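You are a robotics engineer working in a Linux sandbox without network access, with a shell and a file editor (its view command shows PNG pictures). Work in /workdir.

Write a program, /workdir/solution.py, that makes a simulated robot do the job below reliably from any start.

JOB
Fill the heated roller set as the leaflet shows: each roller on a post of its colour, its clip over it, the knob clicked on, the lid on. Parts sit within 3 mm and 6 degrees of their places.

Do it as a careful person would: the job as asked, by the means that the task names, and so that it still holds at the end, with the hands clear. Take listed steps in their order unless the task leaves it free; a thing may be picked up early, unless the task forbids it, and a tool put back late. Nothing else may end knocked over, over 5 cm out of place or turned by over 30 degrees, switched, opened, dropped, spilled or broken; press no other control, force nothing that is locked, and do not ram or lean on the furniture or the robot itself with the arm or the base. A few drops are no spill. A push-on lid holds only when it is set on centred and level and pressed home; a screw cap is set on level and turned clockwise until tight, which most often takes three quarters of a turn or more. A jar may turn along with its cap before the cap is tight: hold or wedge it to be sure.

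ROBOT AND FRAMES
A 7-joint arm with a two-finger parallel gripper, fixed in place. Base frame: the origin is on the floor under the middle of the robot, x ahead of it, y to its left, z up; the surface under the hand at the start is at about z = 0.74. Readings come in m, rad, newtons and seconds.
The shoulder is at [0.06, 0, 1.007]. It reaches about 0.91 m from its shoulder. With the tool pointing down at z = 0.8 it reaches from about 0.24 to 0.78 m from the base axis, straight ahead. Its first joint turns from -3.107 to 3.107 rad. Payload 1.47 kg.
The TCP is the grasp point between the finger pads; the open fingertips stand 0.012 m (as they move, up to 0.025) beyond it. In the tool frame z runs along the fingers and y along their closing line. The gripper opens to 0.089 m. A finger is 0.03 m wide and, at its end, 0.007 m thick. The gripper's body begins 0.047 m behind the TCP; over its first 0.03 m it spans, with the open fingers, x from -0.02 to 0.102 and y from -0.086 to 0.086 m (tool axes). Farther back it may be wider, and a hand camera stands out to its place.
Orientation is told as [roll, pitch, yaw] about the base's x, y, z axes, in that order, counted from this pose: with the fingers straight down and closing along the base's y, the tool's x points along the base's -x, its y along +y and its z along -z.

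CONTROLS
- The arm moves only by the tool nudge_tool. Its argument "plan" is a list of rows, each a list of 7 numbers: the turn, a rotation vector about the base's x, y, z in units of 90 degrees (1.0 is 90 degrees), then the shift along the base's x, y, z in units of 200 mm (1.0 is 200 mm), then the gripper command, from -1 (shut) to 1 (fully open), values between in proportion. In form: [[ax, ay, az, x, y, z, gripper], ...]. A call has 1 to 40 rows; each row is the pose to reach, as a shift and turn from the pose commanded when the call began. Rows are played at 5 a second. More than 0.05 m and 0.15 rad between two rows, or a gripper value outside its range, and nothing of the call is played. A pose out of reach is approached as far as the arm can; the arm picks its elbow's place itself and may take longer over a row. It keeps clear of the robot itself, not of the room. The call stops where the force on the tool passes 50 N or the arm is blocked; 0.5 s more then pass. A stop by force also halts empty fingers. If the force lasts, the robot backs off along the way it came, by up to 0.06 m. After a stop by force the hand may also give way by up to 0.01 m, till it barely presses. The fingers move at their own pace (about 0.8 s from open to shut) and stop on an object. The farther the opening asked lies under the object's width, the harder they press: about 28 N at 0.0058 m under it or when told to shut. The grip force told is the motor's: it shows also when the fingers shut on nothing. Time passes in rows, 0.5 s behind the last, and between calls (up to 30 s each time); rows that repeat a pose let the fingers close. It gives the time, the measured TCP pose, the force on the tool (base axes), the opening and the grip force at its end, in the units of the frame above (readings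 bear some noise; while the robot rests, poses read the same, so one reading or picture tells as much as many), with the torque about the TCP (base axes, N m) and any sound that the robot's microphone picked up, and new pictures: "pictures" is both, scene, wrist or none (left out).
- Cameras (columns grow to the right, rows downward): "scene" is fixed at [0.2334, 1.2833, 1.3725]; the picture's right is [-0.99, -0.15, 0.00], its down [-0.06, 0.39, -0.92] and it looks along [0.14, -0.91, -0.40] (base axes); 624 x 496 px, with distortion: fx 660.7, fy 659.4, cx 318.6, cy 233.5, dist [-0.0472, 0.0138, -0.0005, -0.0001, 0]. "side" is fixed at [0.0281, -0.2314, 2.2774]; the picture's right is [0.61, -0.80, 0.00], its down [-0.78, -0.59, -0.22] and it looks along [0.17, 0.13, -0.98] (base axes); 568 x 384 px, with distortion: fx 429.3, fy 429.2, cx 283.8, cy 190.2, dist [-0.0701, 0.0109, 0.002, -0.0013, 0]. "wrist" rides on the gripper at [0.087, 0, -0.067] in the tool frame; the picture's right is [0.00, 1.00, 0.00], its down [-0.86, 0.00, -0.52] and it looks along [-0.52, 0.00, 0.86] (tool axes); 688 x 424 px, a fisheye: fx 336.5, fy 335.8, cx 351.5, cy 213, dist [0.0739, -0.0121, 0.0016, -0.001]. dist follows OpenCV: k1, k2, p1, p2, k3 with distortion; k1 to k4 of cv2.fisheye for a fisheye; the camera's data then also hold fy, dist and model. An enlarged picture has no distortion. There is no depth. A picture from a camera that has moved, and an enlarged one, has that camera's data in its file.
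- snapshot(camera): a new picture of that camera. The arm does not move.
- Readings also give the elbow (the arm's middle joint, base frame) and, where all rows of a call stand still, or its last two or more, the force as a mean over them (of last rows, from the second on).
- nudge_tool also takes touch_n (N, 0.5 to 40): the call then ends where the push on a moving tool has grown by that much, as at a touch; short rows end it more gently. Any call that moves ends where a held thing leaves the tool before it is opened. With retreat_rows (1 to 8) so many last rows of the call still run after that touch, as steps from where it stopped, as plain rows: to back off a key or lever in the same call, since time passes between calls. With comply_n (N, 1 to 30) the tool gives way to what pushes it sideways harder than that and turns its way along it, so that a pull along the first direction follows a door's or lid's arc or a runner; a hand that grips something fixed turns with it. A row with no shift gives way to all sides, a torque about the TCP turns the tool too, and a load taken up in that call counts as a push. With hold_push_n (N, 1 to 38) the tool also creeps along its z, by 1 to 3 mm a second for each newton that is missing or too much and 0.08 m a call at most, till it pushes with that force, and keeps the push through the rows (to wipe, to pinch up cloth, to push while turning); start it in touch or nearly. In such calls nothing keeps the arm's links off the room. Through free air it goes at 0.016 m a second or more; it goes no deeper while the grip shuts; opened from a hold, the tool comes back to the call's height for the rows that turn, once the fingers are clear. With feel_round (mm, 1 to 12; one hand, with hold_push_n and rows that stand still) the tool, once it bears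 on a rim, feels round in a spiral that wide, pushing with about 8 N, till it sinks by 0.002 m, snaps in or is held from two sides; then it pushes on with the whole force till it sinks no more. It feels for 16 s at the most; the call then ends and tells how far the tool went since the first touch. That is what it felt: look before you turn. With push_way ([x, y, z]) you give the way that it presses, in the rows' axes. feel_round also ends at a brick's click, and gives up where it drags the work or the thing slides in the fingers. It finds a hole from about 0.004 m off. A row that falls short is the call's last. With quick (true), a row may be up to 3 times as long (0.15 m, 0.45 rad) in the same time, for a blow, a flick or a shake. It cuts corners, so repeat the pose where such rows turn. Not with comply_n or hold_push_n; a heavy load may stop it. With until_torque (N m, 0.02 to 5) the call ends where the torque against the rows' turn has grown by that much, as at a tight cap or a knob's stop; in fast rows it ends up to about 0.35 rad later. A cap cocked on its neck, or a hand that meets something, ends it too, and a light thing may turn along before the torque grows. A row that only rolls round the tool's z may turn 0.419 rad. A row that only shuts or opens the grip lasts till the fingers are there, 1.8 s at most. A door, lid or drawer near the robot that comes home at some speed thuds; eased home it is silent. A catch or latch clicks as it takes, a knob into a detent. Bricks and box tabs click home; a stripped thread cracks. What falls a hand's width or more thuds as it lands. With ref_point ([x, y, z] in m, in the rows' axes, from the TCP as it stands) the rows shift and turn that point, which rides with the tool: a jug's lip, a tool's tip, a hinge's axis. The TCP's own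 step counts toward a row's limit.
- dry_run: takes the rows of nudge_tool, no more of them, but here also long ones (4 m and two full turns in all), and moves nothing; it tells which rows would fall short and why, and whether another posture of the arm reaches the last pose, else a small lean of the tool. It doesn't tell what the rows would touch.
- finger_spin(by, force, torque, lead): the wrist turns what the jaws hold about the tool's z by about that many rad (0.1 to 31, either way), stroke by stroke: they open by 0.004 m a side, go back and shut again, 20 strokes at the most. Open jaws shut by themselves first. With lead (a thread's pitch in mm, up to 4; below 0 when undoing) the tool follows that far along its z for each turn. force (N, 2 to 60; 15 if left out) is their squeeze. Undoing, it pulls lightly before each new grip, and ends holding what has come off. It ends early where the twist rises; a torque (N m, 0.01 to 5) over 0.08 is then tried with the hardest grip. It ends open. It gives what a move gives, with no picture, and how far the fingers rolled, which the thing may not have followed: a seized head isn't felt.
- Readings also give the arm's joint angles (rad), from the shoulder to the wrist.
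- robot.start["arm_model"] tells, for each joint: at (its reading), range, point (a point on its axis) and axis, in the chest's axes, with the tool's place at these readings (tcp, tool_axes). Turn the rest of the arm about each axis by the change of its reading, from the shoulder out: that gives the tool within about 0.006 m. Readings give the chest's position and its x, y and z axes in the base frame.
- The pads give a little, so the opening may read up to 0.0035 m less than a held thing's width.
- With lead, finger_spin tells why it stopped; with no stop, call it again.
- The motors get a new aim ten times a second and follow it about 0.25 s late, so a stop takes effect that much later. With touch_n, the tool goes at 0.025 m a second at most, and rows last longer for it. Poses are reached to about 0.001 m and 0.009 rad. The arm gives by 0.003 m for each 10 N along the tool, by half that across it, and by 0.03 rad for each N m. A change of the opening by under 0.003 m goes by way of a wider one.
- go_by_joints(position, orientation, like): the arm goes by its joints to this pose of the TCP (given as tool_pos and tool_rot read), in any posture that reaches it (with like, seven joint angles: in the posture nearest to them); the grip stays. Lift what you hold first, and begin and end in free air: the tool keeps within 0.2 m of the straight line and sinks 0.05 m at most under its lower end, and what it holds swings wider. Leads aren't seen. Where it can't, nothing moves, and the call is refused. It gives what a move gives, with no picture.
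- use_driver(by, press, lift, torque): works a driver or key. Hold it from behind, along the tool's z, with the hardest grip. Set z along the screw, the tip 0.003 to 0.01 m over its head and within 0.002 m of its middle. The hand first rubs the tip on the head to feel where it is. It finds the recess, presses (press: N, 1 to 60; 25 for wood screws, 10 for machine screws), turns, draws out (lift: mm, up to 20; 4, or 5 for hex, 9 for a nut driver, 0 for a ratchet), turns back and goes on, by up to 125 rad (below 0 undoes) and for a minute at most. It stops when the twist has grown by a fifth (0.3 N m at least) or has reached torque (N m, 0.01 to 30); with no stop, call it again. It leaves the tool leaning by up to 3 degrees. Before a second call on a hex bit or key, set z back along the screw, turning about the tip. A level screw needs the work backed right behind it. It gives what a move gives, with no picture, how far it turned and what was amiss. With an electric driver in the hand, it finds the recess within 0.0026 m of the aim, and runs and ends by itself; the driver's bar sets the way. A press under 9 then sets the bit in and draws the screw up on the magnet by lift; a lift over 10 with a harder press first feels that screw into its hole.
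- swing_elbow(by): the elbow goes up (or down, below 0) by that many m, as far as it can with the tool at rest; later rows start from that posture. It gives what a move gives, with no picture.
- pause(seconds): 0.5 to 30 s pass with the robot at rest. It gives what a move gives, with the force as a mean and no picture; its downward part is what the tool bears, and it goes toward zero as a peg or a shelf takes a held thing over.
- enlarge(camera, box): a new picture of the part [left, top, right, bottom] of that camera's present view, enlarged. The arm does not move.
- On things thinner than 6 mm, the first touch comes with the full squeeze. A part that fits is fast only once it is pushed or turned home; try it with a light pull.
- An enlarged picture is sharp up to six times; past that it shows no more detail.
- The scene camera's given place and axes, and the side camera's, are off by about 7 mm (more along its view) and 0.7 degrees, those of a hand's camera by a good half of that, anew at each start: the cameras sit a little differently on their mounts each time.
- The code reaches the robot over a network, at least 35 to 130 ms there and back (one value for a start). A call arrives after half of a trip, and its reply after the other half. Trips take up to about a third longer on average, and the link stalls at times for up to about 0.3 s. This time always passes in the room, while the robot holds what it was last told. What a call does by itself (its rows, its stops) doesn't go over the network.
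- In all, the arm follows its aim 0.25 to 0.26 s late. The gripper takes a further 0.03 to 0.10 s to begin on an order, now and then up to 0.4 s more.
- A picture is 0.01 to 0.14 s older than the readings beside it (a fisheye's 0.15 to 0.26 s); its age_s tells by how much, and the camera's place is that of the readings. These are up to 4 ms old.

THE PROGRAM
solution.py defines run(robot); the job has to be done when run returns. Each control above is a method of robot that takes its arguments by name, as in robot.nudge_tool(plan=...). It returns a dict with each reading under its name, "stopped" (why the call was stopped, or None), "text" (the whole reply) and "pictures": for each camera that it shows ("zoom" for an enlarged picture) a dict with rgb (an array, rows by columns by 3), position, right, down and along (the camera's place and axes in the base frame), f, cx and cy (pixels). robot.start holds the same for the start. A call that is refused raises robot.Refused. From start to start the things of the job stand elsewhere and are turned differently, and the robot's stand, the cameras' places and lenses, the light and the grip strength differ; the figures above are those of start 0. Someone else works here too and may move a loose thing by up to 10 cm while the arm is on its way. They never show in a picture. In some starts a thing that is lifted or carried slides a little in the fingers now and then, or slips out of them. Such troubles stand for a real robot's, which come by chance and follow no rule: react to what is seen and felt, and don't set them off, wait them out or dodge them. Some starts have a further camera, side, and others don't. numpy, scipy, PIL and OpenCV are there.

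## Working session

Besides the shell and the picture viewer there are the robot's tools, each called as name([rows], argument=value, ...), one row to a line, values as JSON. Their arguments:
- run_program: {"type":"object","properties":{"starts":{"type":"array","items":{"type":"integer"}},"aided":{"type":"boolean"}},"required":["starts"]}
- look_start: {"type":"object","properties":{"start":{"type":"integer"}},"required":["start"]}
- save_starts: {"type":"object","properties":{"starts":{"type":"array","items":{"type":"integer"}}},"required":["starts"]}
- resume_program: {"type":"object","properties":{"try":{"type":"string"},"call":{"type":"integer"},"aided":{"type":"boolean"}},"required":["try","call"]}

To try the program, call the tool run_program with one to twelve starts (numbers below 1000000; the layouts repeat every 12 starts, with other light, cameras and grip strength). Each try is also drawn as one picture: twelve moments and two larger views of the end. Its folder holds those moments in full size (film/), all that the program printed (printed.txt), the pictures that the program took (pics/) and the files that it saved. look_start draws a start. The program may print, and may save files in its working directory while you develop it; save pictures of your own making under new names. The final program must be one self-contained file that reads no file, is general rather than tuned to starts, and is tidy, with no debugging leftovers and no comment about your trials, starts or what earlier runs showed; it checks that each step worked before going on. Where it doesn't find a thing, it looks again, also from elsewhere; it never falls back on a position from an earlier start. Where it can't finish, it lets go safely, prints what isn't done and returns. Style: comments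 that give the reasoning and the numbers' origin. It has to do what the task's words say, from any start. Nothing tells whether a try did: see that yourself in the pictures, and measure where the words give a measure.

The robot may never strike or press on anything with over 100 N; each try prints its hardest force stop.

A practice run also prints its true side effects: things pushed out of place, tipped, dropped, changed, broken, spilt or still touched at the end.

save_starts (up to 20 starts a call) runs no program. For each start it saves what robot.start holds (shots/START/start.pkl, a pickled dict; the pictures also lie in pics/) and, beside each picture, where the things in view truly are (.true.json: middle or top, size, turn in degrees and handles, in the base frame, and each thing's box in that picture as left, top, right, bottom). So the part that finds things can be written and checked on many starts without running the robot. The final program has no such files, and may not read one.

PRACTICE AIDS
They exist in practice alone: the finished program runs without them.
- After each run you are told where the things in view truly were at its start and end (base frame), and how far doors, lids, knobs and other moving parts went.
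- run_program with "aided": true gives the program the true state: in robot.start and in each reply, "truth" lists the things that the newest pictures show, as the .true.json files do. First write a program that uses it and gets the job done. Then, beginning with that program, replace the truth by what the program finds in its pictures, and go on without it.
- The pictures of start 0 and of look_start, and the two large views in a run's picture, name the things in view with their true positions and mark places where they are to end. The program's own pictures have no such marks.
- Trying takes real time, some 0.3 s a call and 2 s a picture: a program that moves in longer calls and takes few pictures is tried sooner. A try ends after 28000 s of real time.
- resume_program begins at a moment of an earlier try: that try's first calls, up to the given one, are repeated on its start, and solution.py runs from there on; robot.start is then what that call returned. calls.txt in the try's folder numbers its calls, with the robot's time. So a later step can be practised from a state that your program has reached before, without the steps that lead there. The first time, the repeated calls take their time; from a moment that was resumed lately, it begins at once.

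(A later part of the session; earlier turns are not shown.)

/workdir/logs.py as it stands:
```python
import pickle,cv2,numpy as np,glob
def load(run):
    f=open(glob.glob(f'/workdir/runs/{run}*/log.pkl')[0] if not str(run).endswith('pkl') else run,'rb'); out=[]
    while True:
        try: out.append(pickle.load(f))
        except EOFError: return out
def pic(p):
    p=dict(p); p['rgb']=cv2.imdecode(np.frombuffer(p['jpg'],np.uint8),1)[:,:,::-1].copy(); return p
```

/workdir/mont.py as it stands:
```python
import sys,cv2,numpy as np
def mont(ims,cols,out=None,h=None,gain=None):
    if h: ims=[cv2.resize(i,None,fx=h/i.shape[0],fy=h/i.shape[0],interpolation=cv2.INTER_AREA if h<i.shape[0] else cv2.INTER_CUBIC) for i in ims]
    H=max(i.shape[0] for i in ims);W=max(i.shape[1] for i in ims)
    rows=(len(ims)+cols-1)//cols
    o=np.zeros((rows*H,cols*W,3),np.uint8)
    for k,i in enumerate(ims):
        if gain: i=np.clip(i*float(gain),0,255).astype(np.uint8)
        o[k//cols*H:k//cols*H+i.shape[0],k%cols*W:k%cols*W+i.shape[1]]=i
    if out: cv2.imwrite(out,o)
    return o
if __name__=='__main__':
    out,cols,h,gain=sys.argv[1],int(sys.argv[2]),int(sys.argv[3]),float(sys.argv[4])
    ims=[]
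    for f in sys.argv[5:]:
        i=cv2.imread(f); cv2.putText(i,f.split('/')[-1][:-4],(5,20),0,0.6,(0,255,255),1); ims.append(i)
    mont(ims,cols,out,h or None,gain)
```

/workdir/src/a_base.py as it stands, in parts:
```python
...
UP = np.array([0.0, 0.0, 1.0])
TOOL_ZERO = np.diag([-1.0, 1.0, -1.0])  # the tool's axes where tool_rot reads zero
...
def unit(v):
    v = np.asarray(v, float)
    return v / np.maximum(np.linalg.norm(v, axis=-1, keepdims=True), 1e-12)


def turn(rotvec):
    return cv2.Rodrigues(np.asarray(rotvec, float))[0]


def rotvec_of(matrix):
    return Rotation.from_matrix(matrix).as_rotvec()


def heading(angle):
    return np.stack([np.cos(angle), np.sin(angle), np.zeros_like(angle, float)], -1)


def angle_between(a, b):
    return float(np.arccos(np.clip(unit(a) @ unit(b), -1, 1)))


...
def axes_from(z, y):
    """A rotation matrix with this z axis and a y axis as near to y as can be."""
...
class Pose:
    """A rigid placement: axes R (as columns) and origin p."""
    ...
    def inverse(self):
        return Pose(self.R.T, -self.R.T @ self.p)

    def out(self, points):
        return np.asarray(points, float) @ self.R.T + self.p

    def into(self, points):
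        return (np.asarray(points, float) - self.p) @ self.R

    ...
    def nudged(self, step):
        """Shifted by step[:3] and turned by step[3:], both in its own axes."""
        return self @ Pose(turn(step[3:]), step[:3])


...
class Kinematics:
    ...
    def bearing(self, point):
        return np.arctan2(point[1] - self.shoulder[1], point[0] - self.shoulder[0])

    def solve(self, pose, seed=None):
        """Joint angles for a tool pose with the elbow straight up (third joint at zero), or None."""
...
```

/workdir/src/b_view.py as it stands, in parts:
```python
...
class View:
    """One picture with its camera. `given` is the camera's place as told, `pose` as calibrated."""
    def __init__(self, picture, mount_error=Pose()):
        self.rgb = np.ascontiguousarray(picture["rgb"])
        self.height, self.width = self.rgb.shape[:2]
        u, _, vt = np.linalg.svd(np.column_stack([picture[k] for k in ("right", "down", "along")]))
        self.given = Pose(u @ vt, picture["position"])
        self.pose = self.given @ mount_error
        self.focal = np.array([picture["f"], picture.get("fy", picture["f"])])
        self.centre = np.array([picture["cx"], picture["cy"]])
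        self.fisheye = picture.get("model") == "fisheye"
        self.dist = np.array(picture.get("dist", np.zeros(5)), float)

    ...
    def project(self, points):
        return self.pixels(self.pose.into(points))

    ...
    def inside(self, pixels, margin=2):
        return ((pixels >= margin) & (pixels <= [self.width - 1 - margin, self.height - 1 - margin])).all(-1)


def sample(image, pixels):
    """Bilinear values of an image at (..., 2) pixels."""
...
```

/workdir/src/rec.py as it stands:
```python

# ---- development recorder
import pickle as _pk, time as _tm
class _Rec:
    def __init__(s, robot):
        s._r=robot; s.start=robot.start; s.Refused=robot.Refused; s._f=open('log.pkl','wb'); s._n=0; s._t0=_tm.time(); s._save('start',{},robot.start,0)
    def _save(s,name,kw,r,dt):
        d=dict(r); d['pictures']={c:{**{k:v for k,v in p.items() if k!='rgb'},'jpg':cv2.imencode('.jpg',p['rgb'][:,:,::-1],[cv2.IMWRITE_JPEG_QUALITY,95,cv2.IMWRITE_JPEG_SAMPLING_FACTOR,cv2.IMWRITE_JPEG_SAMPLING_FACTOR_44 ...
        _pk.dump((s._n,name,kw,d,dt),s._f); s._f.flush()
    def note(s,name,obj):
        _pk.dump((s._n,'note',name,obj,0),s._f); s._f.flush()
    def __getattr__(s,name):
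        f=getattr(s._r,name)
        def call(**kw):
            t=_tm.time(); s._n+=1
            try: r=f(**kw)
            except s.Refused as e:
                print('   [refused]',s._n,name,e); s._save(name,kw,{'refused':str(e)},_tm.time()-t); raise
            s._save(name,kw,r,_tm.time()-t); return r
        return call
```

View /workdir/v/a.png

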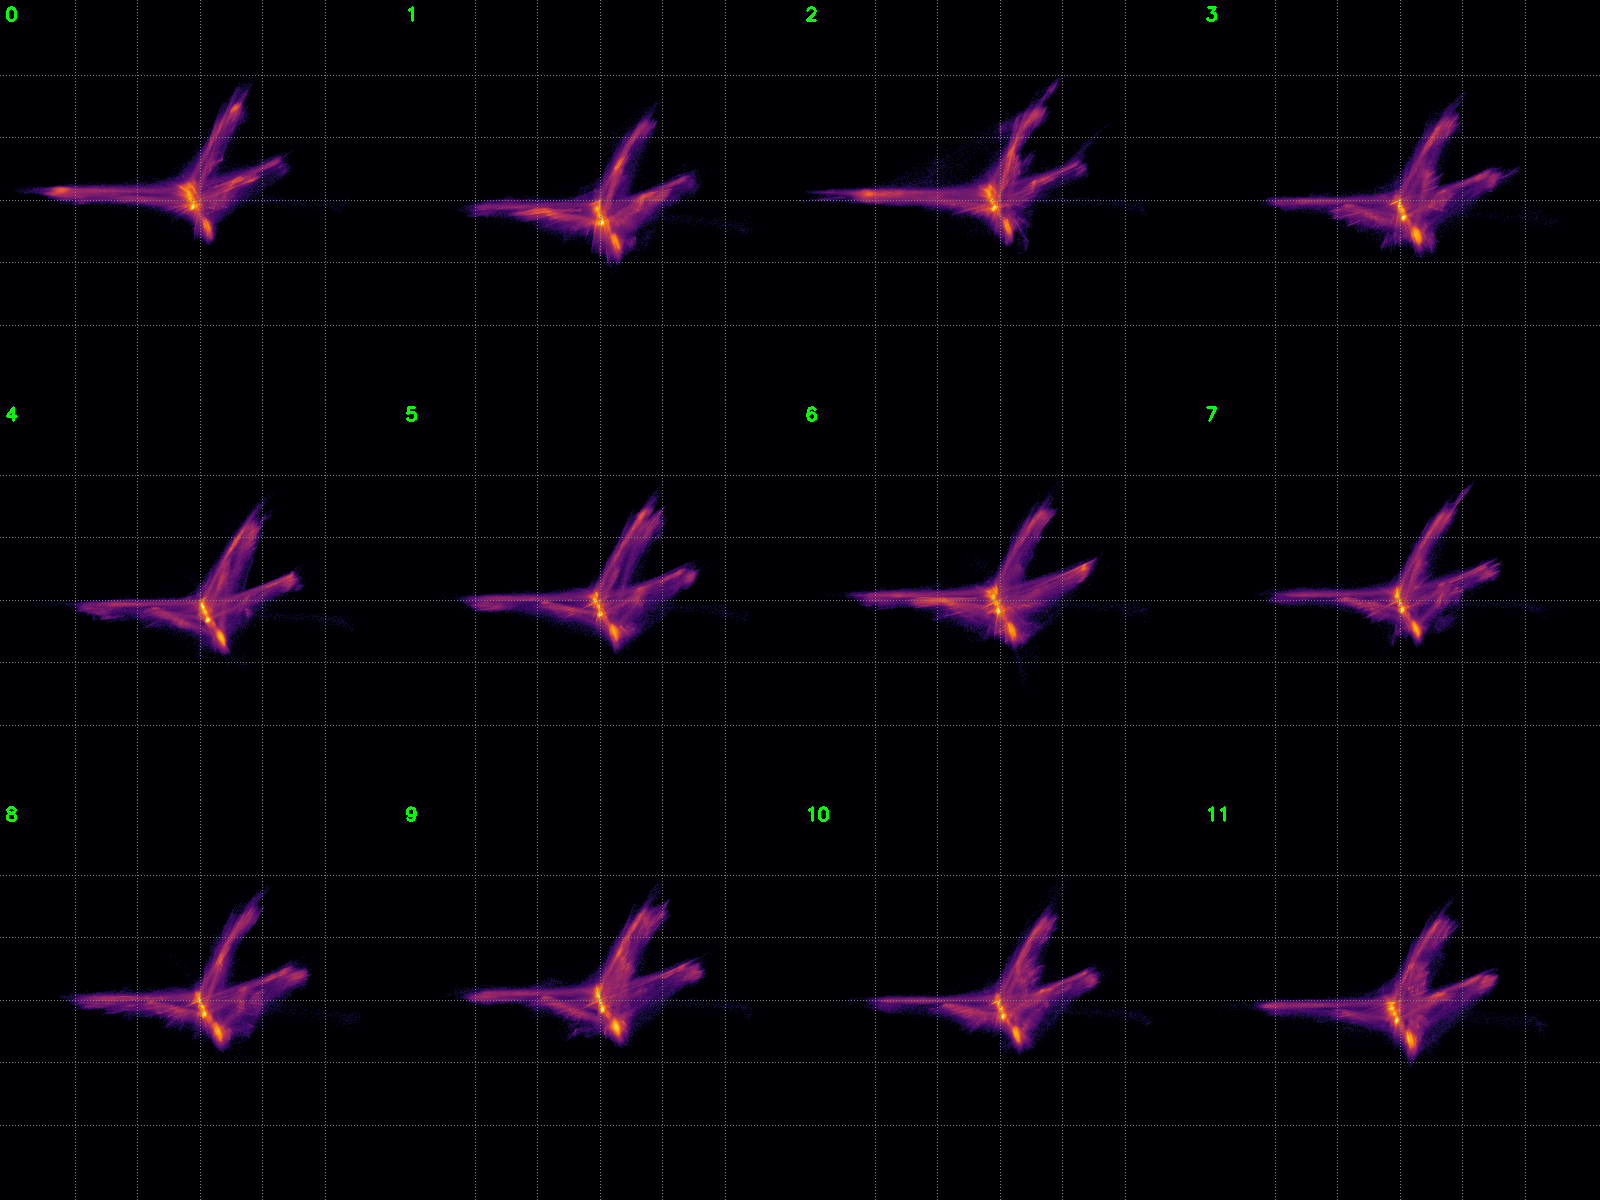

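```bash
cd /workdir
cat > g.py <<'EOF'
exec(open('src/a_base.py').read()); exec(open('src/b_view.py').read())
import logs,pickle
from mont import mont
x=pickle.load(open('cal_zoom.pkl','rb')); M=Pose().nudged(x[4:10]); H=Pose(turn([0,0,x[3]]),x[:3])
V=[View(logs.pic(r['pictures']['zoom']),M) for n,name,kw,r,dt in logs.load('005') if 'zoom' in r['pictures']]
ims=[]
g=np.arange(-560,560)*0.00025; X,Y=np.meshgrid(g[100:-100],-g[80:-80]-0.018)
for z in (0,-0.007):
    P=H.out(np.stack([X,Y,0*X+z],-1)); S=[]
    for v in V:
        p=v.project(P); s=sample(v.rgb.astype(np.float32),p); s[~v.inside(p)]=np.nan; S.append(s)
    im=np.nan_to_num(np.nanmedian(S,0)); im=np.clip(255*(im[:,:,::-1]/160.)**0.7,0,255).astype(np.uint8).copy()
    for a in np.arange(-11,12):
        for b in np.arange(-13,11):
            cv2.circle(im,(int(460+a*40),int(480-72-b*40)),2 if a%5==0 and b%5==0 else 1,(0,0,255) if a==0 or b==0 else (0,255,255),-1)
    ims.append(im)
mont(ims,2,'v/a.png')
EOF
python g.py 2>/dev/null
```

```text
(no output)
```

View /workdir/v/a.png

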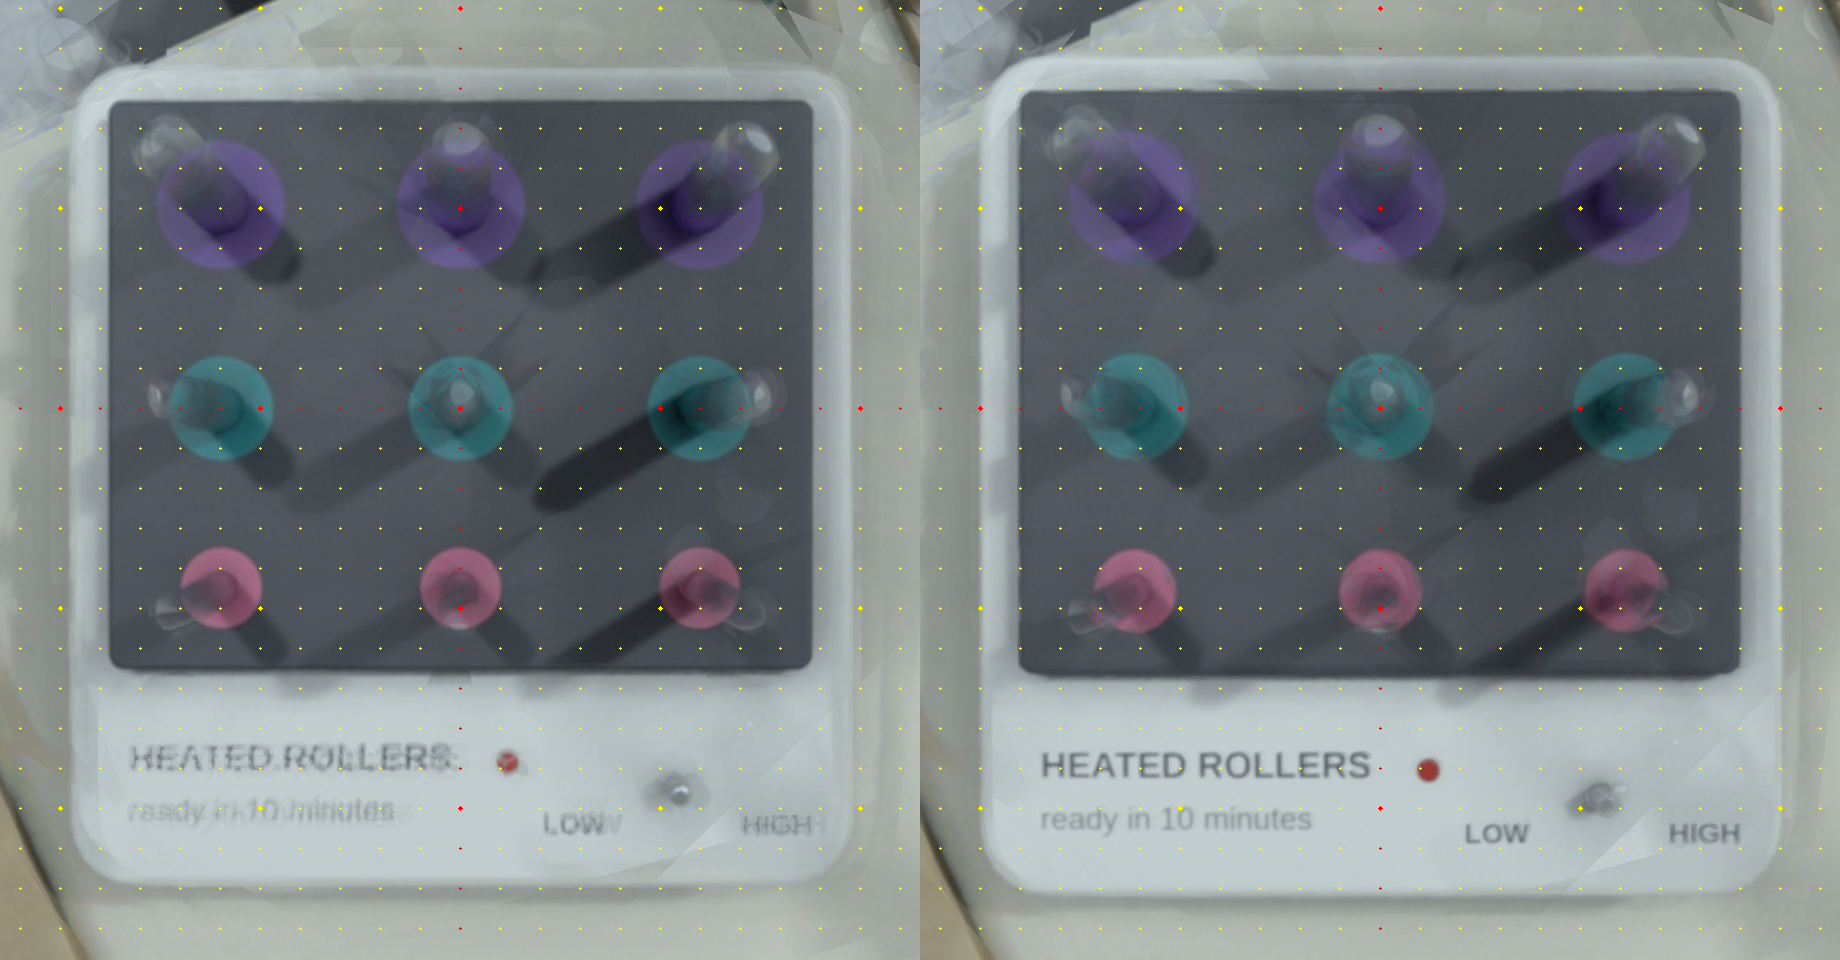

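```bash
cd /workdir; cat > src/b_shape.py <<'EOF'


# ---------------------------------------------------------------- shapes

def outline_of_edges(eye, points, face_a, face_b, bevel):
    """Those edge points where one face is seen and the other is not, with the outward normal of the
    line of sight there and the edge's direction. A bevelled edge lies a little farther in."""
    sight = points - eye
    a, b = (face_a * sight).sum(1), (face_b * sight).sum(1)
    normal = unit(np.abs(b)[:, None] * face_a + np.abs(a)[:, None] * face_b)
    inset = bevel * np.minimum(np.abs(a), np.abs(b)) / np.hypot(a, b)
    keep = a * b < 0
    return (points - inset[:, None] * normal)[keep], normal[keep], np.cross(face_a, face_b)[keep]


class Tube:
    """A cylinder about z, centred on its origin. With `gap` it is a shell, open toward -y over
    twice that angle."""

    def __init__(self, radius, length, inner=0.0, gap=0.0, bevel=0.0):
        self.radius, self.length, self.inner, self.gap = radius, length, inner, gap
        self.half = np.array([radius, radius, length / 2])
        arc = heading(np.linspace(gap, 2 * np.pi - gap, 49)[:-1] + (np.pi - gap) / 48 - np.pi / 2)
        self.levels = np.linspace(-0.46, 0.46, max(int(length / 0.0025), 2))[:, None] * length * UP
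        edges = []
        for end in (UP, -UP):
            edges.append((arc * radius + end * length / 2, arc, end, bevel))
            if gap:
                edges.append((arc * inner + end * length / 2, -arc, end, (radius - inner) / 2))
        for side in (1, -1) if gap else ():
            out = heading(side * gap - np.pi / 2)
            lip = side * np.cross(out, UP)
            edges += [(out * radius + self.levels, out, lip, 0.0), (out * inner + self.levels, -out, lip, 0.0)]
        self.edges = [np.concatenate([np.broadcast_to(e[i], e[0].shape) for e in edges]) for i in range(3)]
        self.edges.append(np.concatenate([np.full(len(e[0]), e[3]) for e in edges]))
        ring = heading(np.linspace(gap, 2 * np.pi - gap, 21) - np.pi / 2) * radius
        heights = np.linspace(-0.5, 0.5, int(length / 0.007) + 2)[:, None, None] * length * UP
        self.cloud = (ring + heights).reshape(-1, 3)

    def hits(self, eye, rays):
        """Whether lines of sight, in the shape's frame, meet it."""
        ex, ey, ez = eye[..., 0], eye[..., 1], eye[..., 2]
        dx, dy, dz = rays[..., 0], rays[..., 1], rays[..., 2] + 1e-9
        flat = dx * dx + dy * dy + 1e-10
        nearest = -(ex * dx + ey * dy) / flat
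        miss = (ex * dy - ey * dx) ** 2 / flat
        middle, span = -ez / dz, self.length / 2 / np.abs(dz)
        chord = np.sqrt(np.maximum(self.radius ** 2 - miss, 0) / flat)
        enter, leave = np.maximum(nearest - chord, middle - span), np.minimum(nearest + chord, middle + span)
        if not self.gap:
            return enter < leave
        hollow = np.sqrt(np.maximum(self.inner ** 2 - miss, 0) / flat)
        slope = float(np.tan(self.gap))

        def solid(t):
            return np.abs(ex + t * dx) > -(ey + t * dy) * slope

        near_end, far_start = np.minimum(leave, nearest - hollow), np.maximum(enter, nearest + hollow)
        return (((enter < near_end) & (solid(enter) | solid(near_end)))
                | ((far_start < leave) & (solid(far_start) | solid(leave))))

    def outline(self, eye):
        pieces = [outline_of_edges(eye, *self.edges)]
        away = np.hypot(eye[0], eye[1])
        for side in (1, -1) if away > self.radius else ():
            out = heading(np.arctan2(eye[1], eye[0]) + side * np.arccos(self.radius / away))
            points = out * self.side_radius(self.levels[:, 2:]) + self.levels
            pieces.append((points, np.broadcast_to(out, points.shape), np.broadcast_to(UP, points.shape)))
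        points, normal, along = (np.concatenate(p) for p in zip(*pieces))
        keep = ~self.hits(eye, points + 0.001 * normal - eye) if self.gap else slice(None)
        return points[keep], normal[keep], along[keep]

    def side_radius(self, z):
        return np.full_like(z, self.radius)

    def distance(self, points):
        d = np.stack([np.hypot(points[..., 0], points[..., 1]) - self.radius,
                      np.abs(points[..., 2]) - self.length / 2], -1)
        return np.linalg.norm(np.maximum(d, 0), axis=-1) + np.minimum(d.max(-1), 0)


class Spool(Tube):
    """A roller: between its two 4 mm rims the ribbed body is 0.8 mm slimmer all round."""

    def side_radius(self, z):
        return self.radius - 0.0008 * (np.abs(z) < self.length / 2 - 0.004)


class Block:
    """A box centred on its origin, with rounded upright corners."""

    def __init__(self, size, corner=0.0, bevel=0.0, spacing=0.005):
        self.half = half = np.array(size) / 2
        self.length = size[2]
        axes, edges, faces = np.eye(3), [], []
        for i in range(3):
            j, k = (i + 1) % 3, (i + 2) % 3
            extent = half[i] - (bevel if i == 2 else corner)
            line = np.linspace(-extent, extent, int(extent / 0.0015) + 2)[:, None] * axes[i]
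            for a in (axes[j], -axes[j]):
                for b in (axes[k], -axes[k]):
                    edges.append((line + (a + b) * half, a, b, 0.586 * corner if i == 2 else bevel))
            ticks = [np.linspace(-h, h, 2 if n == i else int(2 * h / spacing) + 2) for n, h in enumerate(half)]
            faces.append(np.stack(np.meshgrid(*ticks), -1).reshape(-1, 3))
        self.edges = [np.concatenate([np.broadcast_to(e[i], e[0].shape) for e in edges]) for i in range(3)]
        self.edges.append(np.concatenate([np.full(len(e[0]), e[3]) for e in edges]))
        self.cloud = np.concatenate(faces)
        core = np.clip(self.cloud[:, :2], corner - half[:2], half[:2] - corner)
        beyond = self.cloud[:, :2] - core
        self.cloud[:, :2] = core + unit(beyond) * np.minimum(np.linalg.norm(beyond, axis=1), corner)[:, None]

    def hits(self, eye, rays):
        rays = rays + 1e-9
        middle, span = -eye / rays, self.half.astype(rays.dtype) / np.abs(rays)
        return (middle - span).max(-1) < (middle + span).min(-1)

    def outline(self, eye):
        return outline_of_edges(eye, *self.edges)

    def distance(self, points):
        return box_distance(points, self.half)


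def box_distance(points, half):
    d = np.abs(points) - half
    return np.linalg.norm(np.maximum(d, 0), axis=-1) + np.minimum(d.max(-1), 0)


class Thing:
    """A shape of some colour at some place."""

    def __init__(self, kind, colour, shape, pose):
        self.kind, self.colour, self.shape, self.pose = kind, colour, shape, pose
        self.match = 0.0
        self.failures = 0

    def __str__(self):
        return self.kind if self.colour == "dark" else f"{self.colour} {self.kind}"

    def at(self, pose):
        return Thing(self.kind, self.colour, self.shape, pose)

    def hits(self, eye, rays):
        return self.shape.hits(self.pose.into(eye), rays @ self.pose.R)

    def distance(self, points):
        return self.shape.distance(self.pose.into(points))

    def cloud(self):
        return self.pose.out(self.shape.cloud)

    def tilt(self):
        return angle_between(self.pose.R[:, 2], UP)


# The set's measures (m), taken from calibrated close-ups and from the gripper's opening on the parts.
TABLE = 0.74
BOARD = 0.008  # the thickness of the boards that some parts stand on
COLOURS = ("purple", "teal", "pink")  # large, medium, small: the leaflet's order
ROLLER_RADIUS = dict(purple=0.018, teal=0.015, pink=0.012)
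SHAPES = {("knob", "dark"): Tube(0.013, 0.014, bevel=0.0006),
          ("lid", "dark"): Block((0.07, 0.014, 0.022), corner=0.004, bevel=0.0006)}  # known by its handle
for _colour, _radius in ROLLER_RADIUS.items():
    SHAPES["roller", _colour] = Spool(_radius, 0.062, bevel=0.0008)
    SHAPES["clip", _colour] = Tube(_radius + 0.0026, 0.056, inner=_radius + 0.0006, gap=np.radians(50))
LID = Block((0.184, 0.150, 0.076), corner=0.003)
LID_UNDER_HANDLE = Pose(p=(0, 0, -0.049))

# The heater's frame: origin at the foot of the middle post, x along the rows, y away from the panel.
DECK_HEIGHT = 0.047
ROW_Y = dict(purple=0.051, teal=0.0, pink=-0.045)
COLUMN_X = (-0.06, 0.0, 0.06)
POST_RADIUS = dict(purple=0.008, teal=0.006, pink=0.0045)
POST_LENGTH = 0.054
PANEL_Z = -0.006
SHAFT = np.array([0.055, -0.097, PANEL_Z])
SHAFT_LENGTH = 0.01
DECK = Thing("deck", "dark", Block((0.176, 0.142, 0.006), 0.004, 0.0006), Pose(p=(0, 0.006, -0.003)))
BODY = Thing("body", "white", Block((0.204, 0.214, 0.04), 0.018), Pose(p=(0, -0.017, PANEL_Z - 0.02)))
POSTS, DISCS = [], []
for _colour in COLOURS:
    for _x in COLUMN_X:
        POSTS.append(Thing("post", "steel", Tube(POST_RADIUS[_colour], POST_LENGTH),
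                           Pose(p=(_x, ROW_Y[_colour], POST_LENGTH / 2))))
        DISCS.append(Thing("disc", _colour, Tube(ROLLER_RADIUS[_colour] - 0.002, 0.0002),
                           Pose(p=(_x, ROW_Y[_colour], 0.0002))))


def hand_boxes(opening):
    """Centres and half sizes of boxes round the hand (tool frame), read off side views of it. The
    fingers swing on links, so they stand farther out the more they are shut."""
    tip, y = fingertip(opening), opening / 2
    elbow_y = np.interp(opening, [0.011, 0.049, 0.089], [0.058, 0.074, 0.087])
    elbow_z = np.interp(opening, [0.011, 0.049, 0.089], [-0.040, -0.046, -0.060])
    middle_y = (y + 0.017 + elbow_y) / 2
    sided = [(-0.016, 0.016, y, y + 0.007, tip - 0.040, tip),  # pad
             (-0.008, 0.008, y, y + 0.014, tip - 0.040, tip - 0.007),  # its backing
             (-0.015, 0.015, y, y + 0.018, tip - 0.075, tip - 0.039),  # knuckle
             (-0.008, 0.008, y, middle_y, -0.09, tip - 0.048),  # links
             (-0.008, 0.008, y, elbow_y, -0.09, elbow_z + 0.006)]
    spans = sided + [(a, b, -d, -c, e, f) for a, b, c, d, e, f in sided]
    spans += [(-0.028, 0.028, -0.053, 0.053, -0.085, -0.047),  # body
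              (-0.038, 0.038, -0.053, 0.053, -0.150, -0.085),
              (-0.057, -0.03, -0.015, 0.015, -0.123, -0.080),  # box on its back
              (0.075, 0.113, -0.016, 0.016, -0.102, -0.064),  # camera
              (0.03, 0.085, -0.008, 0.008, -0.135, -0.090),  # its stalk
              (-0.046, 0.046, -0.055, 0.055, -0.290, -0.150)]  # wrist
    spans = np.array(spans).reshape(-1, 3, 2)
    return spans.mean(2), np.diff(spans, axis=2)[..., 0] / 2


def fingertip(opening):
    return float(np.interp(opening, [0.0, 0.025, 0.037, 0.049, 0.07, 0.089],
                           [0.0235, 0.025, 0.0246, 0.0235, 0.019, 0.012]))


CORNERS = np.array([[x, y, z] for x in (-1, 1) for y in (-1, 1) for z in (-1, 1)], float)
EOF
cat > src/c_view.py <<'EOF'


# ---------------------------------------------------------------- pictures

def sample(image, pixels):
    """Bilinear values of a one-channel image at (..., 2) pixels."""
    h, w = image.shape
    x, y = np.clip(pixels[..., 0], 0, w - 1.001), np.clip(pixels[..., 1], 0, h - 1.001)
    i, j = y.astype(int), x.astype(int)
    a, b = y - i, x - j
    return ((1 - a) * ((1 - b) * image[i, j] + b * image[i, j + 1])
            + a * ((1 - b) * image[i + 1, j] + b * image[i + 1, j + 1]))


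def camera_pose(picture):
    u, _, vt = np.linalg.svd(np.column_stack([picture[k] for k in ("right", "down", "along")]))
    return Pose(u @ vt, picture["position"])


class Camera:
    """What is known of the hand's camera: its told mount, the error of that, and its colour cast."""

    def __init__(self, picture, tool):
        self.mount = tool.inverse() @ camera_pose(picture)
        self.error = Pose()
        self.gain = np.ones(3, np.float32)

    def balance(self, views):
        """The table fills most of the pictures: scale the channels till it has its own slight yellow."""
        rgb = np.concatenate([v.rgb[::4, ::4].reshape(-1, 3) for v in views]).astype(np.float32)
        rgb = rgb[(rgb.min(1) > 0.8 * np.median(rgb[:, 1])) & (rgb.max(1) < 245)]
        rgb += np.random.default_rng(0).uniform(-0.5, 0.5, rgb.shape)
        ratios = np.log(rgb[:, [0, 2]] / rgb[:, 1:2])
        counts, ticks, _ = np.histogram2d(*ratios.T, 61, [[-0.305, 0.305]] * 2)
        peak = np.unravel_index(ndimage.gaussian_filter(counts, 1.0).argmax(), counts.shape)
        red, blue = ticks[list(peak)] + 0.005
        self.gain = np.exp([-red, 0, -0.09 - blue]).astype(np.float32)


class View:
    """One picture of the hand's camera, plain (fisheye) or enlarged (pinhole)."""

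    def __init__(self, picture, camera, opening):
        self.rgb = np.ascontiguousarray(picture["rgb"])
        self.height, self.width = self.rgb.shape[:2]
        self.camera, self.opening = camera, opening
        self.given = camera_pose(picture)
        self.tool = self.given @ camera.mount.inverse()
        self.focal = np.array([picture["f"], picture.get("fy", picture["f"])])
        self.centre = np.array([picture["cx"], picture["cy"]])
        self.dist = np.array(picture["dist"], float) if picture.get("model") == "fisheye" else None
        self._maps = {}

    @property
    def pose(self):
        return self.given @ self.camera.error

    def _bend(self, angle):
        a2, k = angle * angle, self.dist
        return angle * (1 + a2 * (k[0] + a2 * (k[1] + a2 * (k[2] + a2 * k[3]))))

    def project(self, points):
        local = self.pose.into(points)
        xy, z = local[..., :2], local[..., 2:]
        if self.dist is None:
            return xy / np.maximum(z, 1e-3) * self.focal + self.centre
        r = np.maximum(np.linalg.norm(xy, axis=-1, keepdims=True), 1e-9)
        return xy / r * self._bend(np.minimum(np.arctan2(r, z), 1.5)) * self.focal + self.centre

    def rays(self, pixels):
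        xy = (np.asarray(pixels, float) - self.centre) / self.focal
        r = np.maximum(np.linalg.norm(xy, axis=-1, keepdims=True), 1e-9)
        angles = np.linspace(0, 1.5, 300)
        angle = np.arctan(r) if self.dist is None else np.interp(r, self._bend(angles), angles)
        return np.concatenate([xy / r * np.sin(angle), np.cos(angle)], -1) @ self.pose.R.T

    def pixel_size(self, point):
        return np.linalg.norm(point - self.pose.p) / self.focal[0]

    def shows(self, pixels, past_fingers=True):
        inside = ((pixels >= 3) & (pixels <= [self.width - 4, self.height - 4])).all(-1)
        return inside & (sample(self.map("clear"), pixels) > 0.99) if past_fingers else inside

    def map(self, name, colour=None):
        if (name, colour) not in self._maps:
            make = getattr(self, "_" + name)
            self._maps[name, colour] = make(colour) if colour else make()
        return self._maps[name, colour]

    def _clear(self):
        """Zero where the fingers, or the fisheye's black corners, hide the room."""
        clear = np.ones((self.height, self.width), np.uint8)
        if self.dist is not None:
            rows, columns = np.ogrid[:self.height, :self.width]
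            clear[np.hypot(columns - self.centre[0], rows - self.centre[1]) > 1.13 * self.focal[0]] = 0
        lattice = np.stack(np.meshgrid(*[[-1, 0, 1]] * 3), -1).reshape(-1, 3)
        for centre, half in list(zip(*hand_boxes(self.opening)))[:10]:
            pixels = self.project(self.tool.out(centre + lattice * (half + 0.001)))
            cv2.fillConvexPoly(clear, cv2.convexHull(np.clip(pixels, -2e4, 2e4).astype(np.int32)), 0)
        return clear

    def _smooth(self):
        return cv2.GaussianBlur(self.rgb.astype(np.float32), (0, 0), 0.8) * self.camera.gain

    def _grey(self):
        return self.map("smooth").mean(2)

    def _tint(self, colour):
        """High on things of this colour and linear in the light, so its steepest fall marks their
        outline. Table, wood, greys and shadows all lie on one line from yellow to blue; the weights
        measure the way across that line, teal to one side, pink and purple to the other."""
        if colour == "dark":
            return -self.map("smooth").max(2)
        across = self.map("smooth") @ np.array([0.92, -1.3, 0.38], np.float32)
        return -across if colour == "teal" else across

    def _mask(self, colour):
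        """1 where this colour is, at about half the saturation of its palest part."""
        red, green, blue = np.moveaxis(self.map("smooth"), 2, 0)
        grey = self.map("grey")
        if colour == "dark":
            light = np.percentile(grey[::4, ::4], 70)
            plain = np.abs(self.map("tint", "pink")) < 0.13 * (grey + 12)
            return ((grey < 0.62 * light) & plain & (blue > 1.02 * red)).astype(np.uint8)
        strong = self.map("tint", colour) > (0.12 if colour == "purple" else 0.17) * (grey + 12)
        if colour == "teal":
            return (strong & (blue > 0.8 * green)).astype(np.uint8)
        bluish = blue - green > 0.9 * (red - green)
        return (strong & (bluish if colour == "purple" else ~bluish & (blue > 0.93 * green))).astype(np.uint8)

    def _filled(self, colour):
        """The mask with bores and slots filled in."""
        mask = self.map("mask", colour).copy()
        contours, tree = cv2.findContours(mask, cv2.RETR_CCOMP, cv2.CHAIN_APPROX_SIMPLE)
        largest = (0.02 * self.focal[0] / max(self.pose.p[2] - TABLE - 0.1, 0.08)) ** 2
        holes = [c for c, t in zip(contours, tree[0] if contours else ()) if t[3] >= 0 and cv2.contourArea(c) < largest]
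        return cv2.drawContours(mask, holes, -1, 1, -1)

    def _known(self, colour):
        """1 where a thing of this colour would show: not behind the fingers or other coloured parts."""
        others = sum(self.map("mask", c) for c in COLOURS if c != colour)
        others = cv2.dilate(cv2.morphologyEx(others, cv2.MORPH_OPEN, np.ones((3, 3))), np.ones((3, 3)))
        return self.map("clear") * (others == 0)


# ---------------------------------------------------------------- fitting shapes to pictures

def find_outline(thing, view, reach, others=(), held=False):
    """Looks across the thing's expected outline, up to `reach` (m) to each side, for its edge.
    Gives the outline points that found one, the normals of the planes of sight through those edges,
    and how many points were looked for."""
    eye = view.pose.p
    points, normal, along = thing.shape.outline(thing.pose.into(eye))
    points, normal, along = thing.pose.out(points), normal @ thing.pose.R.T, along @ thing.pose.R.T
    pixels = view.project(points)
    keep = view.shows(pixels, past_fingers=not held)
    sight = unit(thing.pose.p - eye)
    for other in others:
        apart = other.pose.p - eye
        if np.linalg.norm(apart - sight * (apart @ sight)) > 0.05 + np.linalg.norm(thing.shape.half):
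            continue
        hides = (np.linalg.norm(points - eye, axis=1) > np.linalg.norm(apart) - 0.01) | (other.colour == thing.colour)
        for offset in (-0.0015, 0.0015):
            keep &= ~(hides & other.hits(eye, points + offset * normal - eye))
    points, normal, along, pixels = points[keep], normal[keep], along[keep], pixels[keep]
    if not len(points):
        return points, normal, 0
    tangent = unit(view.project(points + 1e-4 * along) - pixels)
    across = tangent[:, ::-1] * [1, -1]
    across *= np.sign(((view.project(points + 1e-4 * normal) - pixels) * across).sum(1))[:, None]

    span = max(reach / view.pixel_size(thing.pose.p), 2.0)
    step = max(0.5, span / 16)
    offsets = np.arange(-np.ceil(span / step) - 6, np.ceil(span / step) + 7) * step
    lines = pixels[:, None] + offsets[:, None] * across[:, None]
    fall = -ndimage.gaussian_filter1d(sample(view.map("tint", thing.colour), lines), 1.0, axis=1, order=1)
    mask = sample(view.map("mask", thing.colour), lines)
    leaves = np.maximum(mask[:, :-12], mask[:, 3:-9]) - np.minimum(mask[:, 12:], mask[:, 9:-3])
    merit = fall[:, 6:-6] * (0.15 + np.maximum(leaves, 0)) * np.exp(-0.7 * (offsets[6:-6] / span) ** 2)
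    best, rows = merit.argmax(1), np.arange(len(points))
    near = best[:, None] + 6 + np.arange(-4, 5)
    peak = fall[rows, best + 6]
    weights = np.maximum(fall[rows[:, None], near] - 0.5 * peak[:, None], 0) + 1e-9
    edge = pixels + ((weights * offsets[near]).sum(1) / weights.sum(1))[:, None] * across
    found = (leaves[rows, best] > 0.5) & (peak > 0.7 * step)
    plane = unit(np.cross(view.rays(edge), along))
    plane *= np.sign((plane * normal).sum(1))[:, None]
    return points[found], plane[found], len(points)


def edge_weights(errors, view, point, reach):
    """Edges are good to about half a pixel, the camera's place to 0.15 mm; far ones count less."""
    noise = np.hypot(0.5 * view.pixel_size(point), 0.00015)
    return 1 / (noise ** 2 * (1 + (errors / max(noise, reach / 5)) ** 2) ** 2)


FREE = np.array([0.01, 0.01, 0.01, 0.3, 0.3, 0.3])
LEVEL = np.array([0.01, 0.01, 0.01, 1e-6, 1e-6, 0.3])


def refine(pose, pieces, views, reaches, slack=FREE, others=(), held=False):
    """Moves a pose till the outlines of its pieces (things in its frame) lie on the pictures' edges.
    `slack` is how far it may be expected to shift and turn along each of its own axes. Also gives
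    the share of the outline that has an edge on it."""
    first, support = pose, 0.0
    for reach in reaches:
        found, sought = [], 0
        for view in views:
            for piece in pieces:
                points, planes, count = find_outline(piece.at(pose @ piece.pose), view, reach, others, held)
                found.append((view, pose.into(points), planes))
                sought += count
        for _ in range(3):
            gone = first.inverse() @ pose
            A, b = np.diag(slack ** -2.0), -np.r_[gone.p, rotvec_of(gone.R)] / slack ** 2
            close = 0
            for view, local, planes in found:
                errors = ((pose.out(local) - view.pose.p) * planes).sum(1)
                normals = planes @ pose.R
                J = np.hstack([normals, np.cross(local, normals)])
                weighted = J.T * edge_weights(errors, view, pose.p, reach) / 8  # neighbours err alike
                A, b = A + weighted @ J, b - weighted @ errors
                close += (np.abs(errors) < 0.0006 + 0.7 * view.pixel_size(pose.p)).sum()
            pose = pose.nudged(np.linalg.solve(A, b))
        support = close / max(sought, 30)
    return pose, support


class Evidence:
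    """Lines of sight round a place, each marked as showing a colour or not."""

    def __init__(self, views, colour, place, radius, explained=(), count=22, held=False):
        self.eyes, self.rays, self.marks = [], [], []
        ticks = np.linspace(-1, 1, count)
        disc = np.stack(np.meshgrid(ticks, ticks, 0), -1).reshape(-1, 3)
        disc = disc[np.linalg.norm(disc, axis=1) <= 1] * radius
        for view in views:
            eye = view.pose.p
            points = place + disc @ axes_from(place - eye, [0.3, 0.8, 0.1]).T
            pixels, rays = view.project(points), unit(points - eye)
            known = view.shows(pixels, past_fingers=False)
            if not held:
                known &= sample(view.map("known", colour), pixels) > 0.5
            for thing in explained:
                if thing.colour == colour and np.linalg.norm(thing.pose.p - place) < 0.25:
                    known &= ~thing.hits(eye, rays)
            if known.mean() > 0.2:
                self.eyes.append(eye)
                self.rays.append(rays[known].astype(np.float32))
                self.marks.append(sample(view.map("filled", colour), pixels[known]).astype(np.float32))

    def count(self, shape, R, p):
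        """For each pose: how many marked and unmarked lines of sight the shape covers."""
        marked, covered = np.zeros(len(p)), np.zeros(len(p))
        for eye, rays, marks in zip(self.eyes, self.rays, self.marks):
            hit = shape.hits(((eye - p)[:, None] @ R).astype(np.float32), rays @ R.astype(np.float32))
            marked += hit @ marks
            covered += hit.sum(1)
        return marked, covered - marked

    def climb(self, shape, R, p, spread, rng, rounds=6):
        """From many poses, breeds the one whose silhouette covers the marks best. `spread` is the
        first round's scatter: shift and turn about the base's axes, and spin about the shape's own."""
        for i in range(rounds + 1):
            marked, unmarked = self.count(shape, R, p)
            best = np.argsort(unmarked - marked)[:6]
            if i == rounds:
                return Pose(R[best[0]], p[best[0]])
            steps = rng.normal(size=(72, 7)) * spread * 0.72 ** i
            steps[:6] = 0
            parents = np.tile(best, 12)
            p = p[parents] + steps[:, :3]
            R = (Rotation.from_rotvec(steps[:, 3:6]).as_matrix() @ R[parents]
                 @ Rotation.from_rotvec(steps[:, 6:] * UP).as_matrix())


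def upright(pose):
    return Pose(axes_from(UP, pose.R[:, 1]), pose.p)


def top_up(pose):
    """Rollers and clips are alike at both ends: call the higher one the top."""
    return pose if pose.R[2, 2] >= 0 else Pose(pose.R * [-1, 1, -1], pose.p)


def settle(thing, views, others, reaches=(0.004, 0.002, 0.0015)):
    """Refines a thing's pose and rates it from 0 to 1: its outline must lie on edges, and its
    inside must have its colour."""
    piece = [thing.at(Pose())]
    pose, support = refine(thing.pose, piece, views, reaches, FREE, others)
    pose = top_up(pose)
    if thing.kind != "lid" and angle_between(pose.R[:, 2], UP) < 0.09:
        pose, support = refine(upright(pose), piece, views, reaches[-1:], LEVEL, others)
    fitted = thing.at(pose)
    evidence = Evidence(views, thing.colour, pose.p, np.linalg.norm(thing.shape.half), others)
    (marked,), (unmarked,) = evidence.count(thing.shape, pose.R[None], pose.p[None])
    fitted.match = support * (marked / max(marked + unmarked, 20)) ** 2
    return fitted


def recognise(views, colour, kinds, place, others, rng):
    """The best of all ways that one of these kinds of part could stand, lie or lean near a place."""
    evidence = Evidence(views, colour, place, 0.03 if kinds == ("knob",) else 0.052, others)
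    guesses = []
    for kind in kinds:
        shape = SHAPES[kind, colour]
        for tilt, wobble in [(0.0, 0.0)] if kind == "lid" else [(0.0, 0.0), (0.7, 0.25), (np.pi / 2, 0.06)]:
            angles = rng.uniform(-np.pi, np.pi, (160, 3))
            angles[:, 1] = tilt
            R = Rotation.from_euler("ZYZ", angles).as_matrix()
            p = place + rng.normal(size=(160, 3)) * 0.006
            spread = np.array([0.004, 0.004, 0.004, wobble, wobble, 0.2, 0.5 * (kind == "clip")])
            pose = evidence.climb(shape, R, p, spread, rng)
            (marked,), (unmarked,) = evidence.count(shape, pose.R[None], pose.p[None])
            guesses.append((marked - unmarked, Thing(kind, colour, shape, pose)))
    top = max(gain for gain, _ in guesses)
    return max((settle(thing, views, others) for gain, thing in guesses if gain >= top - 0.25 * abs(top)),
               key=lambda thing: thing.match)


def best_views(views, place, count=5):
    """The views that show a place, nearest first."""
    showing = [v for v in views if v.shows(v.project(place + 0.012 * CORNERS)).mean() > 0.7]
    return sorted(showing, key=lambda v: np.linalg.norm(v.pose.p - place))[:count]


def seeds(views, colour, grid, explained=()):
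    """Places where nearly all the views that could tell show this colour, the bulkiest first."""
    votes, voters = np.zeros(grid.shape[:-1]), np.zeros(grid.shape[:-1])
    for view in views:
        pixels = np.round(view.project(grid)).astype(int)
        inside = view.shows(pixels, past_fingers=False)
        columns, rows = pixels[inside].T
        known = view.map("known", colour)[rows, columns]
        solid = cv2.morphologyEx(view.map("filled", colour), cv2.MORPH_CLOSE, np.ones((7, 7)))
        voters[inside] += known
        votes[inside] += known * solid[rows, columns]
    full = (votes >= 2) & (votes >= 0.74 * voters)
    points = grid[full]
    for thing in explained:
        points = points[thing.distance(points) > 0.006]
    return points
EOF
cat > src/d_world.py <<'EOF'


# ---------------------------------------------------------------- the heater

def lattice(low, high, step):
    return np.stack(np.meshgrid(*[np.arange(a, b + 1e-6, step) for a, b in zip(low, high)], indexing="ij"), -1)


def spot_heater(view, centre, span, height, yaws):
    """Searches one view, redrawn as from above, for the heater's pattern: three rows of colour on a
    dark deck with a light rim. Gives the best pose and its score, 1 at most."""
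    cell = 0.003
    ground = lattice([*(centre[:2] - span - 0.15), height], [*(centre[:2] + span + 0.15), height], cell)[:, :, 0]
    pixels = view.project(ground)
    seen = view.shows(pixels)
    maps = {c: (sample(view.map("filled" if c != "dark" else "mask", c), pixels) * seen).astype(np.float32)
            for c in COLOURS + ("dark",)}
    maps["deck"] = np.minimum(sum(maps.values()), 1)
    maps["rim"] = (seen - maps["deck"]).astype(np.float32)
    patch = lattice([-0.15, -0.15, 0], [0.15, 0.15, 0], cell)[:, :, 0]
    best = (-1.0, None)
    for yaw in yaws:
        local = patch @ turn(yaw * UP)
        from_deck = DECK.distance(local * [1, 1, 0] + DECK.pose.p * UP)
        shapes = {c: np.any([d.distance(local) < 0.001 for d in DISCS if d.colour == c], 0) for c in COLOURS}
        shapes["deck"] = from_deck < 0
        shapes["rim"] = (from_deck > 0.003) & (BODY.distance(local * [1, 1, 0] + BODY.pose.p * UP) < 0)
        score = 1.0
        for name, shape in shapes.items():
            share = cv2.matchTemplate(maps[name], (shape / shape.sum()).astype(np.float32), cv2.TM_CCORR)
            score = score * np.maximum(share, 0) ** (1 / 3 if name in COLOURS else 1)
        i, j = np.unravel_index(score.argmax(), score.shape)
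        if score[i, j] > best[0]:
            best = (float(score[i, j]), Pose(turn(yaw * UP), ground[i + len(patch) // 2, j + len(patch) // 2]))
    return best[::-1]


def yaw_of(pose):
    return float(np.arctan2(pose.R[1, 0], pose.R[0, 0]))


def placed(pose, things):
    return [thing.at(pose @ thing.pose) for thing in things]


def calibrate(camera, heater, views):
    """The camera sits some millimetres off its told place. Seen from all sides, the heater's discs
    agree on one place only with the right correction: solve for both together."""
    own = []
    for view in views:
        pose, score = spot_heater(view, heater.p, 0.03, heater.p[2], yaw_of(heater) + np.arange(-2, 3) * 0.035)
        if score > 0.15:
            pose, support = refine(pose, DISCS, [view], (0.005, 0.003, 0.0015), LEVEL, placed(pose, POSTS))
            if support > 0.6:
                own.append((view, pose))
    if len(own) < 3:
        return heater, np.inf
    slack = np.r_[LEVEL * [1, 1, 0.2, 1, 1, 1], [0.008] * 3, [0.012] * 3]
    for _ in range(2):
        found = []
        for view, pose in own:
            for disc in placed(pose, DISCS):
                points, planes, _ = find_outline(disc, view, 0.0012, placed(pose, POSTS))
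                found.append((view, pose.into(points), planes @ view.pose.R))
        for reach in (0.2, 0.05, 0.005, 0.001, 0.001):
            A, b, left = np.diag(slack ** -2.0), np.zeros(12), []
            for view, local, planes in found:
                seen_from = view.pose.inverse() @ heater
                points, normals = seen_from.out(local), planes @ seen_from.R
                errors = (points * planes).sum(1)
                J = np.hstack([normals, np.cross(local, normals), -planes, -np.cross(points, planes)])
                weighted = J.T * edge_weights(errors, view, heater.p, reach)
                A, b = A + weighted @ J, b - weighted @ errors
                left.append(errors)
            step = np.linalg.solve(A, b)
            heater, camera.error = heater.nudged(step[:6]), camera.error.nudged(step[6:])
        own = [(view, heater) for view, _ in own]
    return heater, float(np.median(np.abs(np.concatenate(left))))
EOF
cat > dev.py <<'EOF'
import glob,json,time,pickle,sys
for f in sorted(glob.glob('/workdir/src/[a-k]_*.py')):
    exec(compile(open(f).read(),f,'exec'))
import logs
from mont import mont
np.set_printoptions(precision=2,suppress=True,linewidth=200)
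def meas(r): return Pose(Rotation.from_euler('xyz',r['tool_rot']).as_matrix()@TOOL_ZERO,r['tool_pos'])
def dataset(s):
    L=logs.load(glob.glob(f'/workdir/runs/00[78]_start{s}/log.pkl')[0]); st=L[0][3]
    cam=Camera(st['pictures']['wrist'],meas(st)); G=[]
    for n,name,kw,r,dt in L[1:]:
        if name=='note': G.append((r,[])); continue
        for c,p in r['pictures'].items(): G[-1][1].append(View(logs.pic(p),cam,0.089))
    return st,cam,G
def draw(view,things,gamma=0.7,scale=1):
    im=np.clip(255*(view.rgb[:,:,::-1]/np.percentile(view.rgb,99.5))**gamma,0,255).astype(np.uint8).copy()
    if scale!=1: im=cv2.resize(im,None,fx=scale,fy=scale,interpolation=cv2.INTER_CUBIC)
    for t in things:
        P=t.pose.out(t.shape.outline(t.pose.into(view.pose.p))[0]); px=(view.project(P)+.5)*scale-.5
        for u,v in np.round(px).astype(int):
            if 0<=u<im.shape[1] and 0<=v<im.shape[0]: im[v:v+1+(view.dist is None),u:u+1+(view.dist is None)]=(0,255,255) if t.kind!='clip' else (0,255,0)
    return im
EOF
rm src/b_view.py; cat > t1.py <<'EOF'
from dev import *
C={}
for s in range(12):
    st,cam,G=dataset(s); t0=time.time()
    sv,cv=G[0][1],G[1][1]
    cam.balance(sv)
    v=sv[len(sv)//2]
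    H,sc=spot_heater(v,v.pose.p,0.25,TABLE+DECK_HEIGHT,np.arange(0,6.28,0.1)); t1=time.time()
    H,res=calibrate(cam,H,cv)
    print(s,cam.gain,round(sc,2),'H',H.out(BODY.pose.p)*1e3,round(H.p[2]*1e3,2),round(np.degrees(yaw_of(H)),1),st['truth'][0]['centre'][:2],st['truth'][0]['yaw'],'err',cam.error.p*1e3,rotvec_of(cam.error.R)*1e3,round(res*1e3,3),round(t1-t0,1),round(time.time()-t1,1))
    C[s]=(cam.gain,cam.error.R,cam.error.p,H.R,H.p)
pickle.dump(C,open('cal.pkl','wb'))
EOF
python t1.py
```

```text
0 [1.06 1.   0.97] 0.01 H [813.5  -27.42 761.  ] 787.0 -73.5 [0.393, -0.057] 65.0 err [0. 0. 0.] [0. 0. 0.] inf 0.9 0.4
1 [1.02 1.   0.98] 0.17 H [435.77 312.22 761.  ] 787.0 -39.1 [0.432, 0.305] -38.0 err [0. 0. 0.] [0. 0. 0.] inf 0.9 0.4
2 [1.05 1.   0.97] 0.74 H [492.22 -49.4  762.45] 788.45 -89.9 [0.493, -0.049] -91.0 err [-2.12  2.33  4.41] [  7.42   1.29 -18.88] 0.191 1.0 0.8
3 [1.01 1.   0.96] 0.18 H [522.6  344.27 761.  ] 787.0 34.4 [0.523, 0.347] 36.0 err [0. 0. 0.] [0. 0. 0.] inf 1.0 0.5
4 [0.97 1.   0.97] 0.16 H [514.55 316.2  761.  ] 787.0 40.1 [0.521, 0.313] 42.0 err [0. 0. 0.] [0. 0. 0.] inf 1.0 0.5
5 [1.04 1.   0.91] 0.16 H [411.23 282.31 761.  ] 787.0 -130.8 [0.411, 0.283] -131.0 err [0. 0. 0.] [0. 0. 0.] inf 1.0 0.5
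6 [1.05 1.   0.89] 0.21 H [529.07 395.46 760.81] 786.81 -47.7 [0.528, 0.394] -46.0 err [ 1.48  0.04 -1.51] [  5.64 -16.08  33.76] 0.212 1.0 0.7
7 [0.98 1.   1.  ] 0.68 H [362.9  265.82 761.15] 787.15 -140.6 [0.363, 0.266] -141.0 err [ 3.84 -4.7   0.95] [-0.75  4.19 -4.56] 0.137 1.0 0.7
8 [1.   1.   0.91] 0.17 H [452.2  359.55 779.02] 805.02 62.8 [0.451, 0.359] 59.0 err [-8.12  9.57 -6.61] [ -2.69  31.63 -49.49] 0.082 1.0 0.6
9 [0.98 1.   0.98] 0.67 H [ 414.   -154.86  760.98] 786.98 -93.6 [0.414, -0.155] -93.0 err [ 4.36  2.98 -9.73] [  3.73 -10.68   5.64] 0.122 1.0 0.7
10 [0.97 1.   1.04] 0.23 H [484.97 -39.31 760.98] 786.98 -88.0 [0.487, -0.1] -88.0 err [ 1.52 -2.63  4.4 ] [ 1.15 -0.16 -7.97] 0.078 1.0 0.7
11 [1.07 1.   0.98] 0.19 H [475.88 266.31 760.88] 786.88 -45.2 [0.476, 0.266] -46.0 err [-0.51  6.01  9.08] [ 18.89   0.51 -17.55] 0.158 1.0 0.7
```

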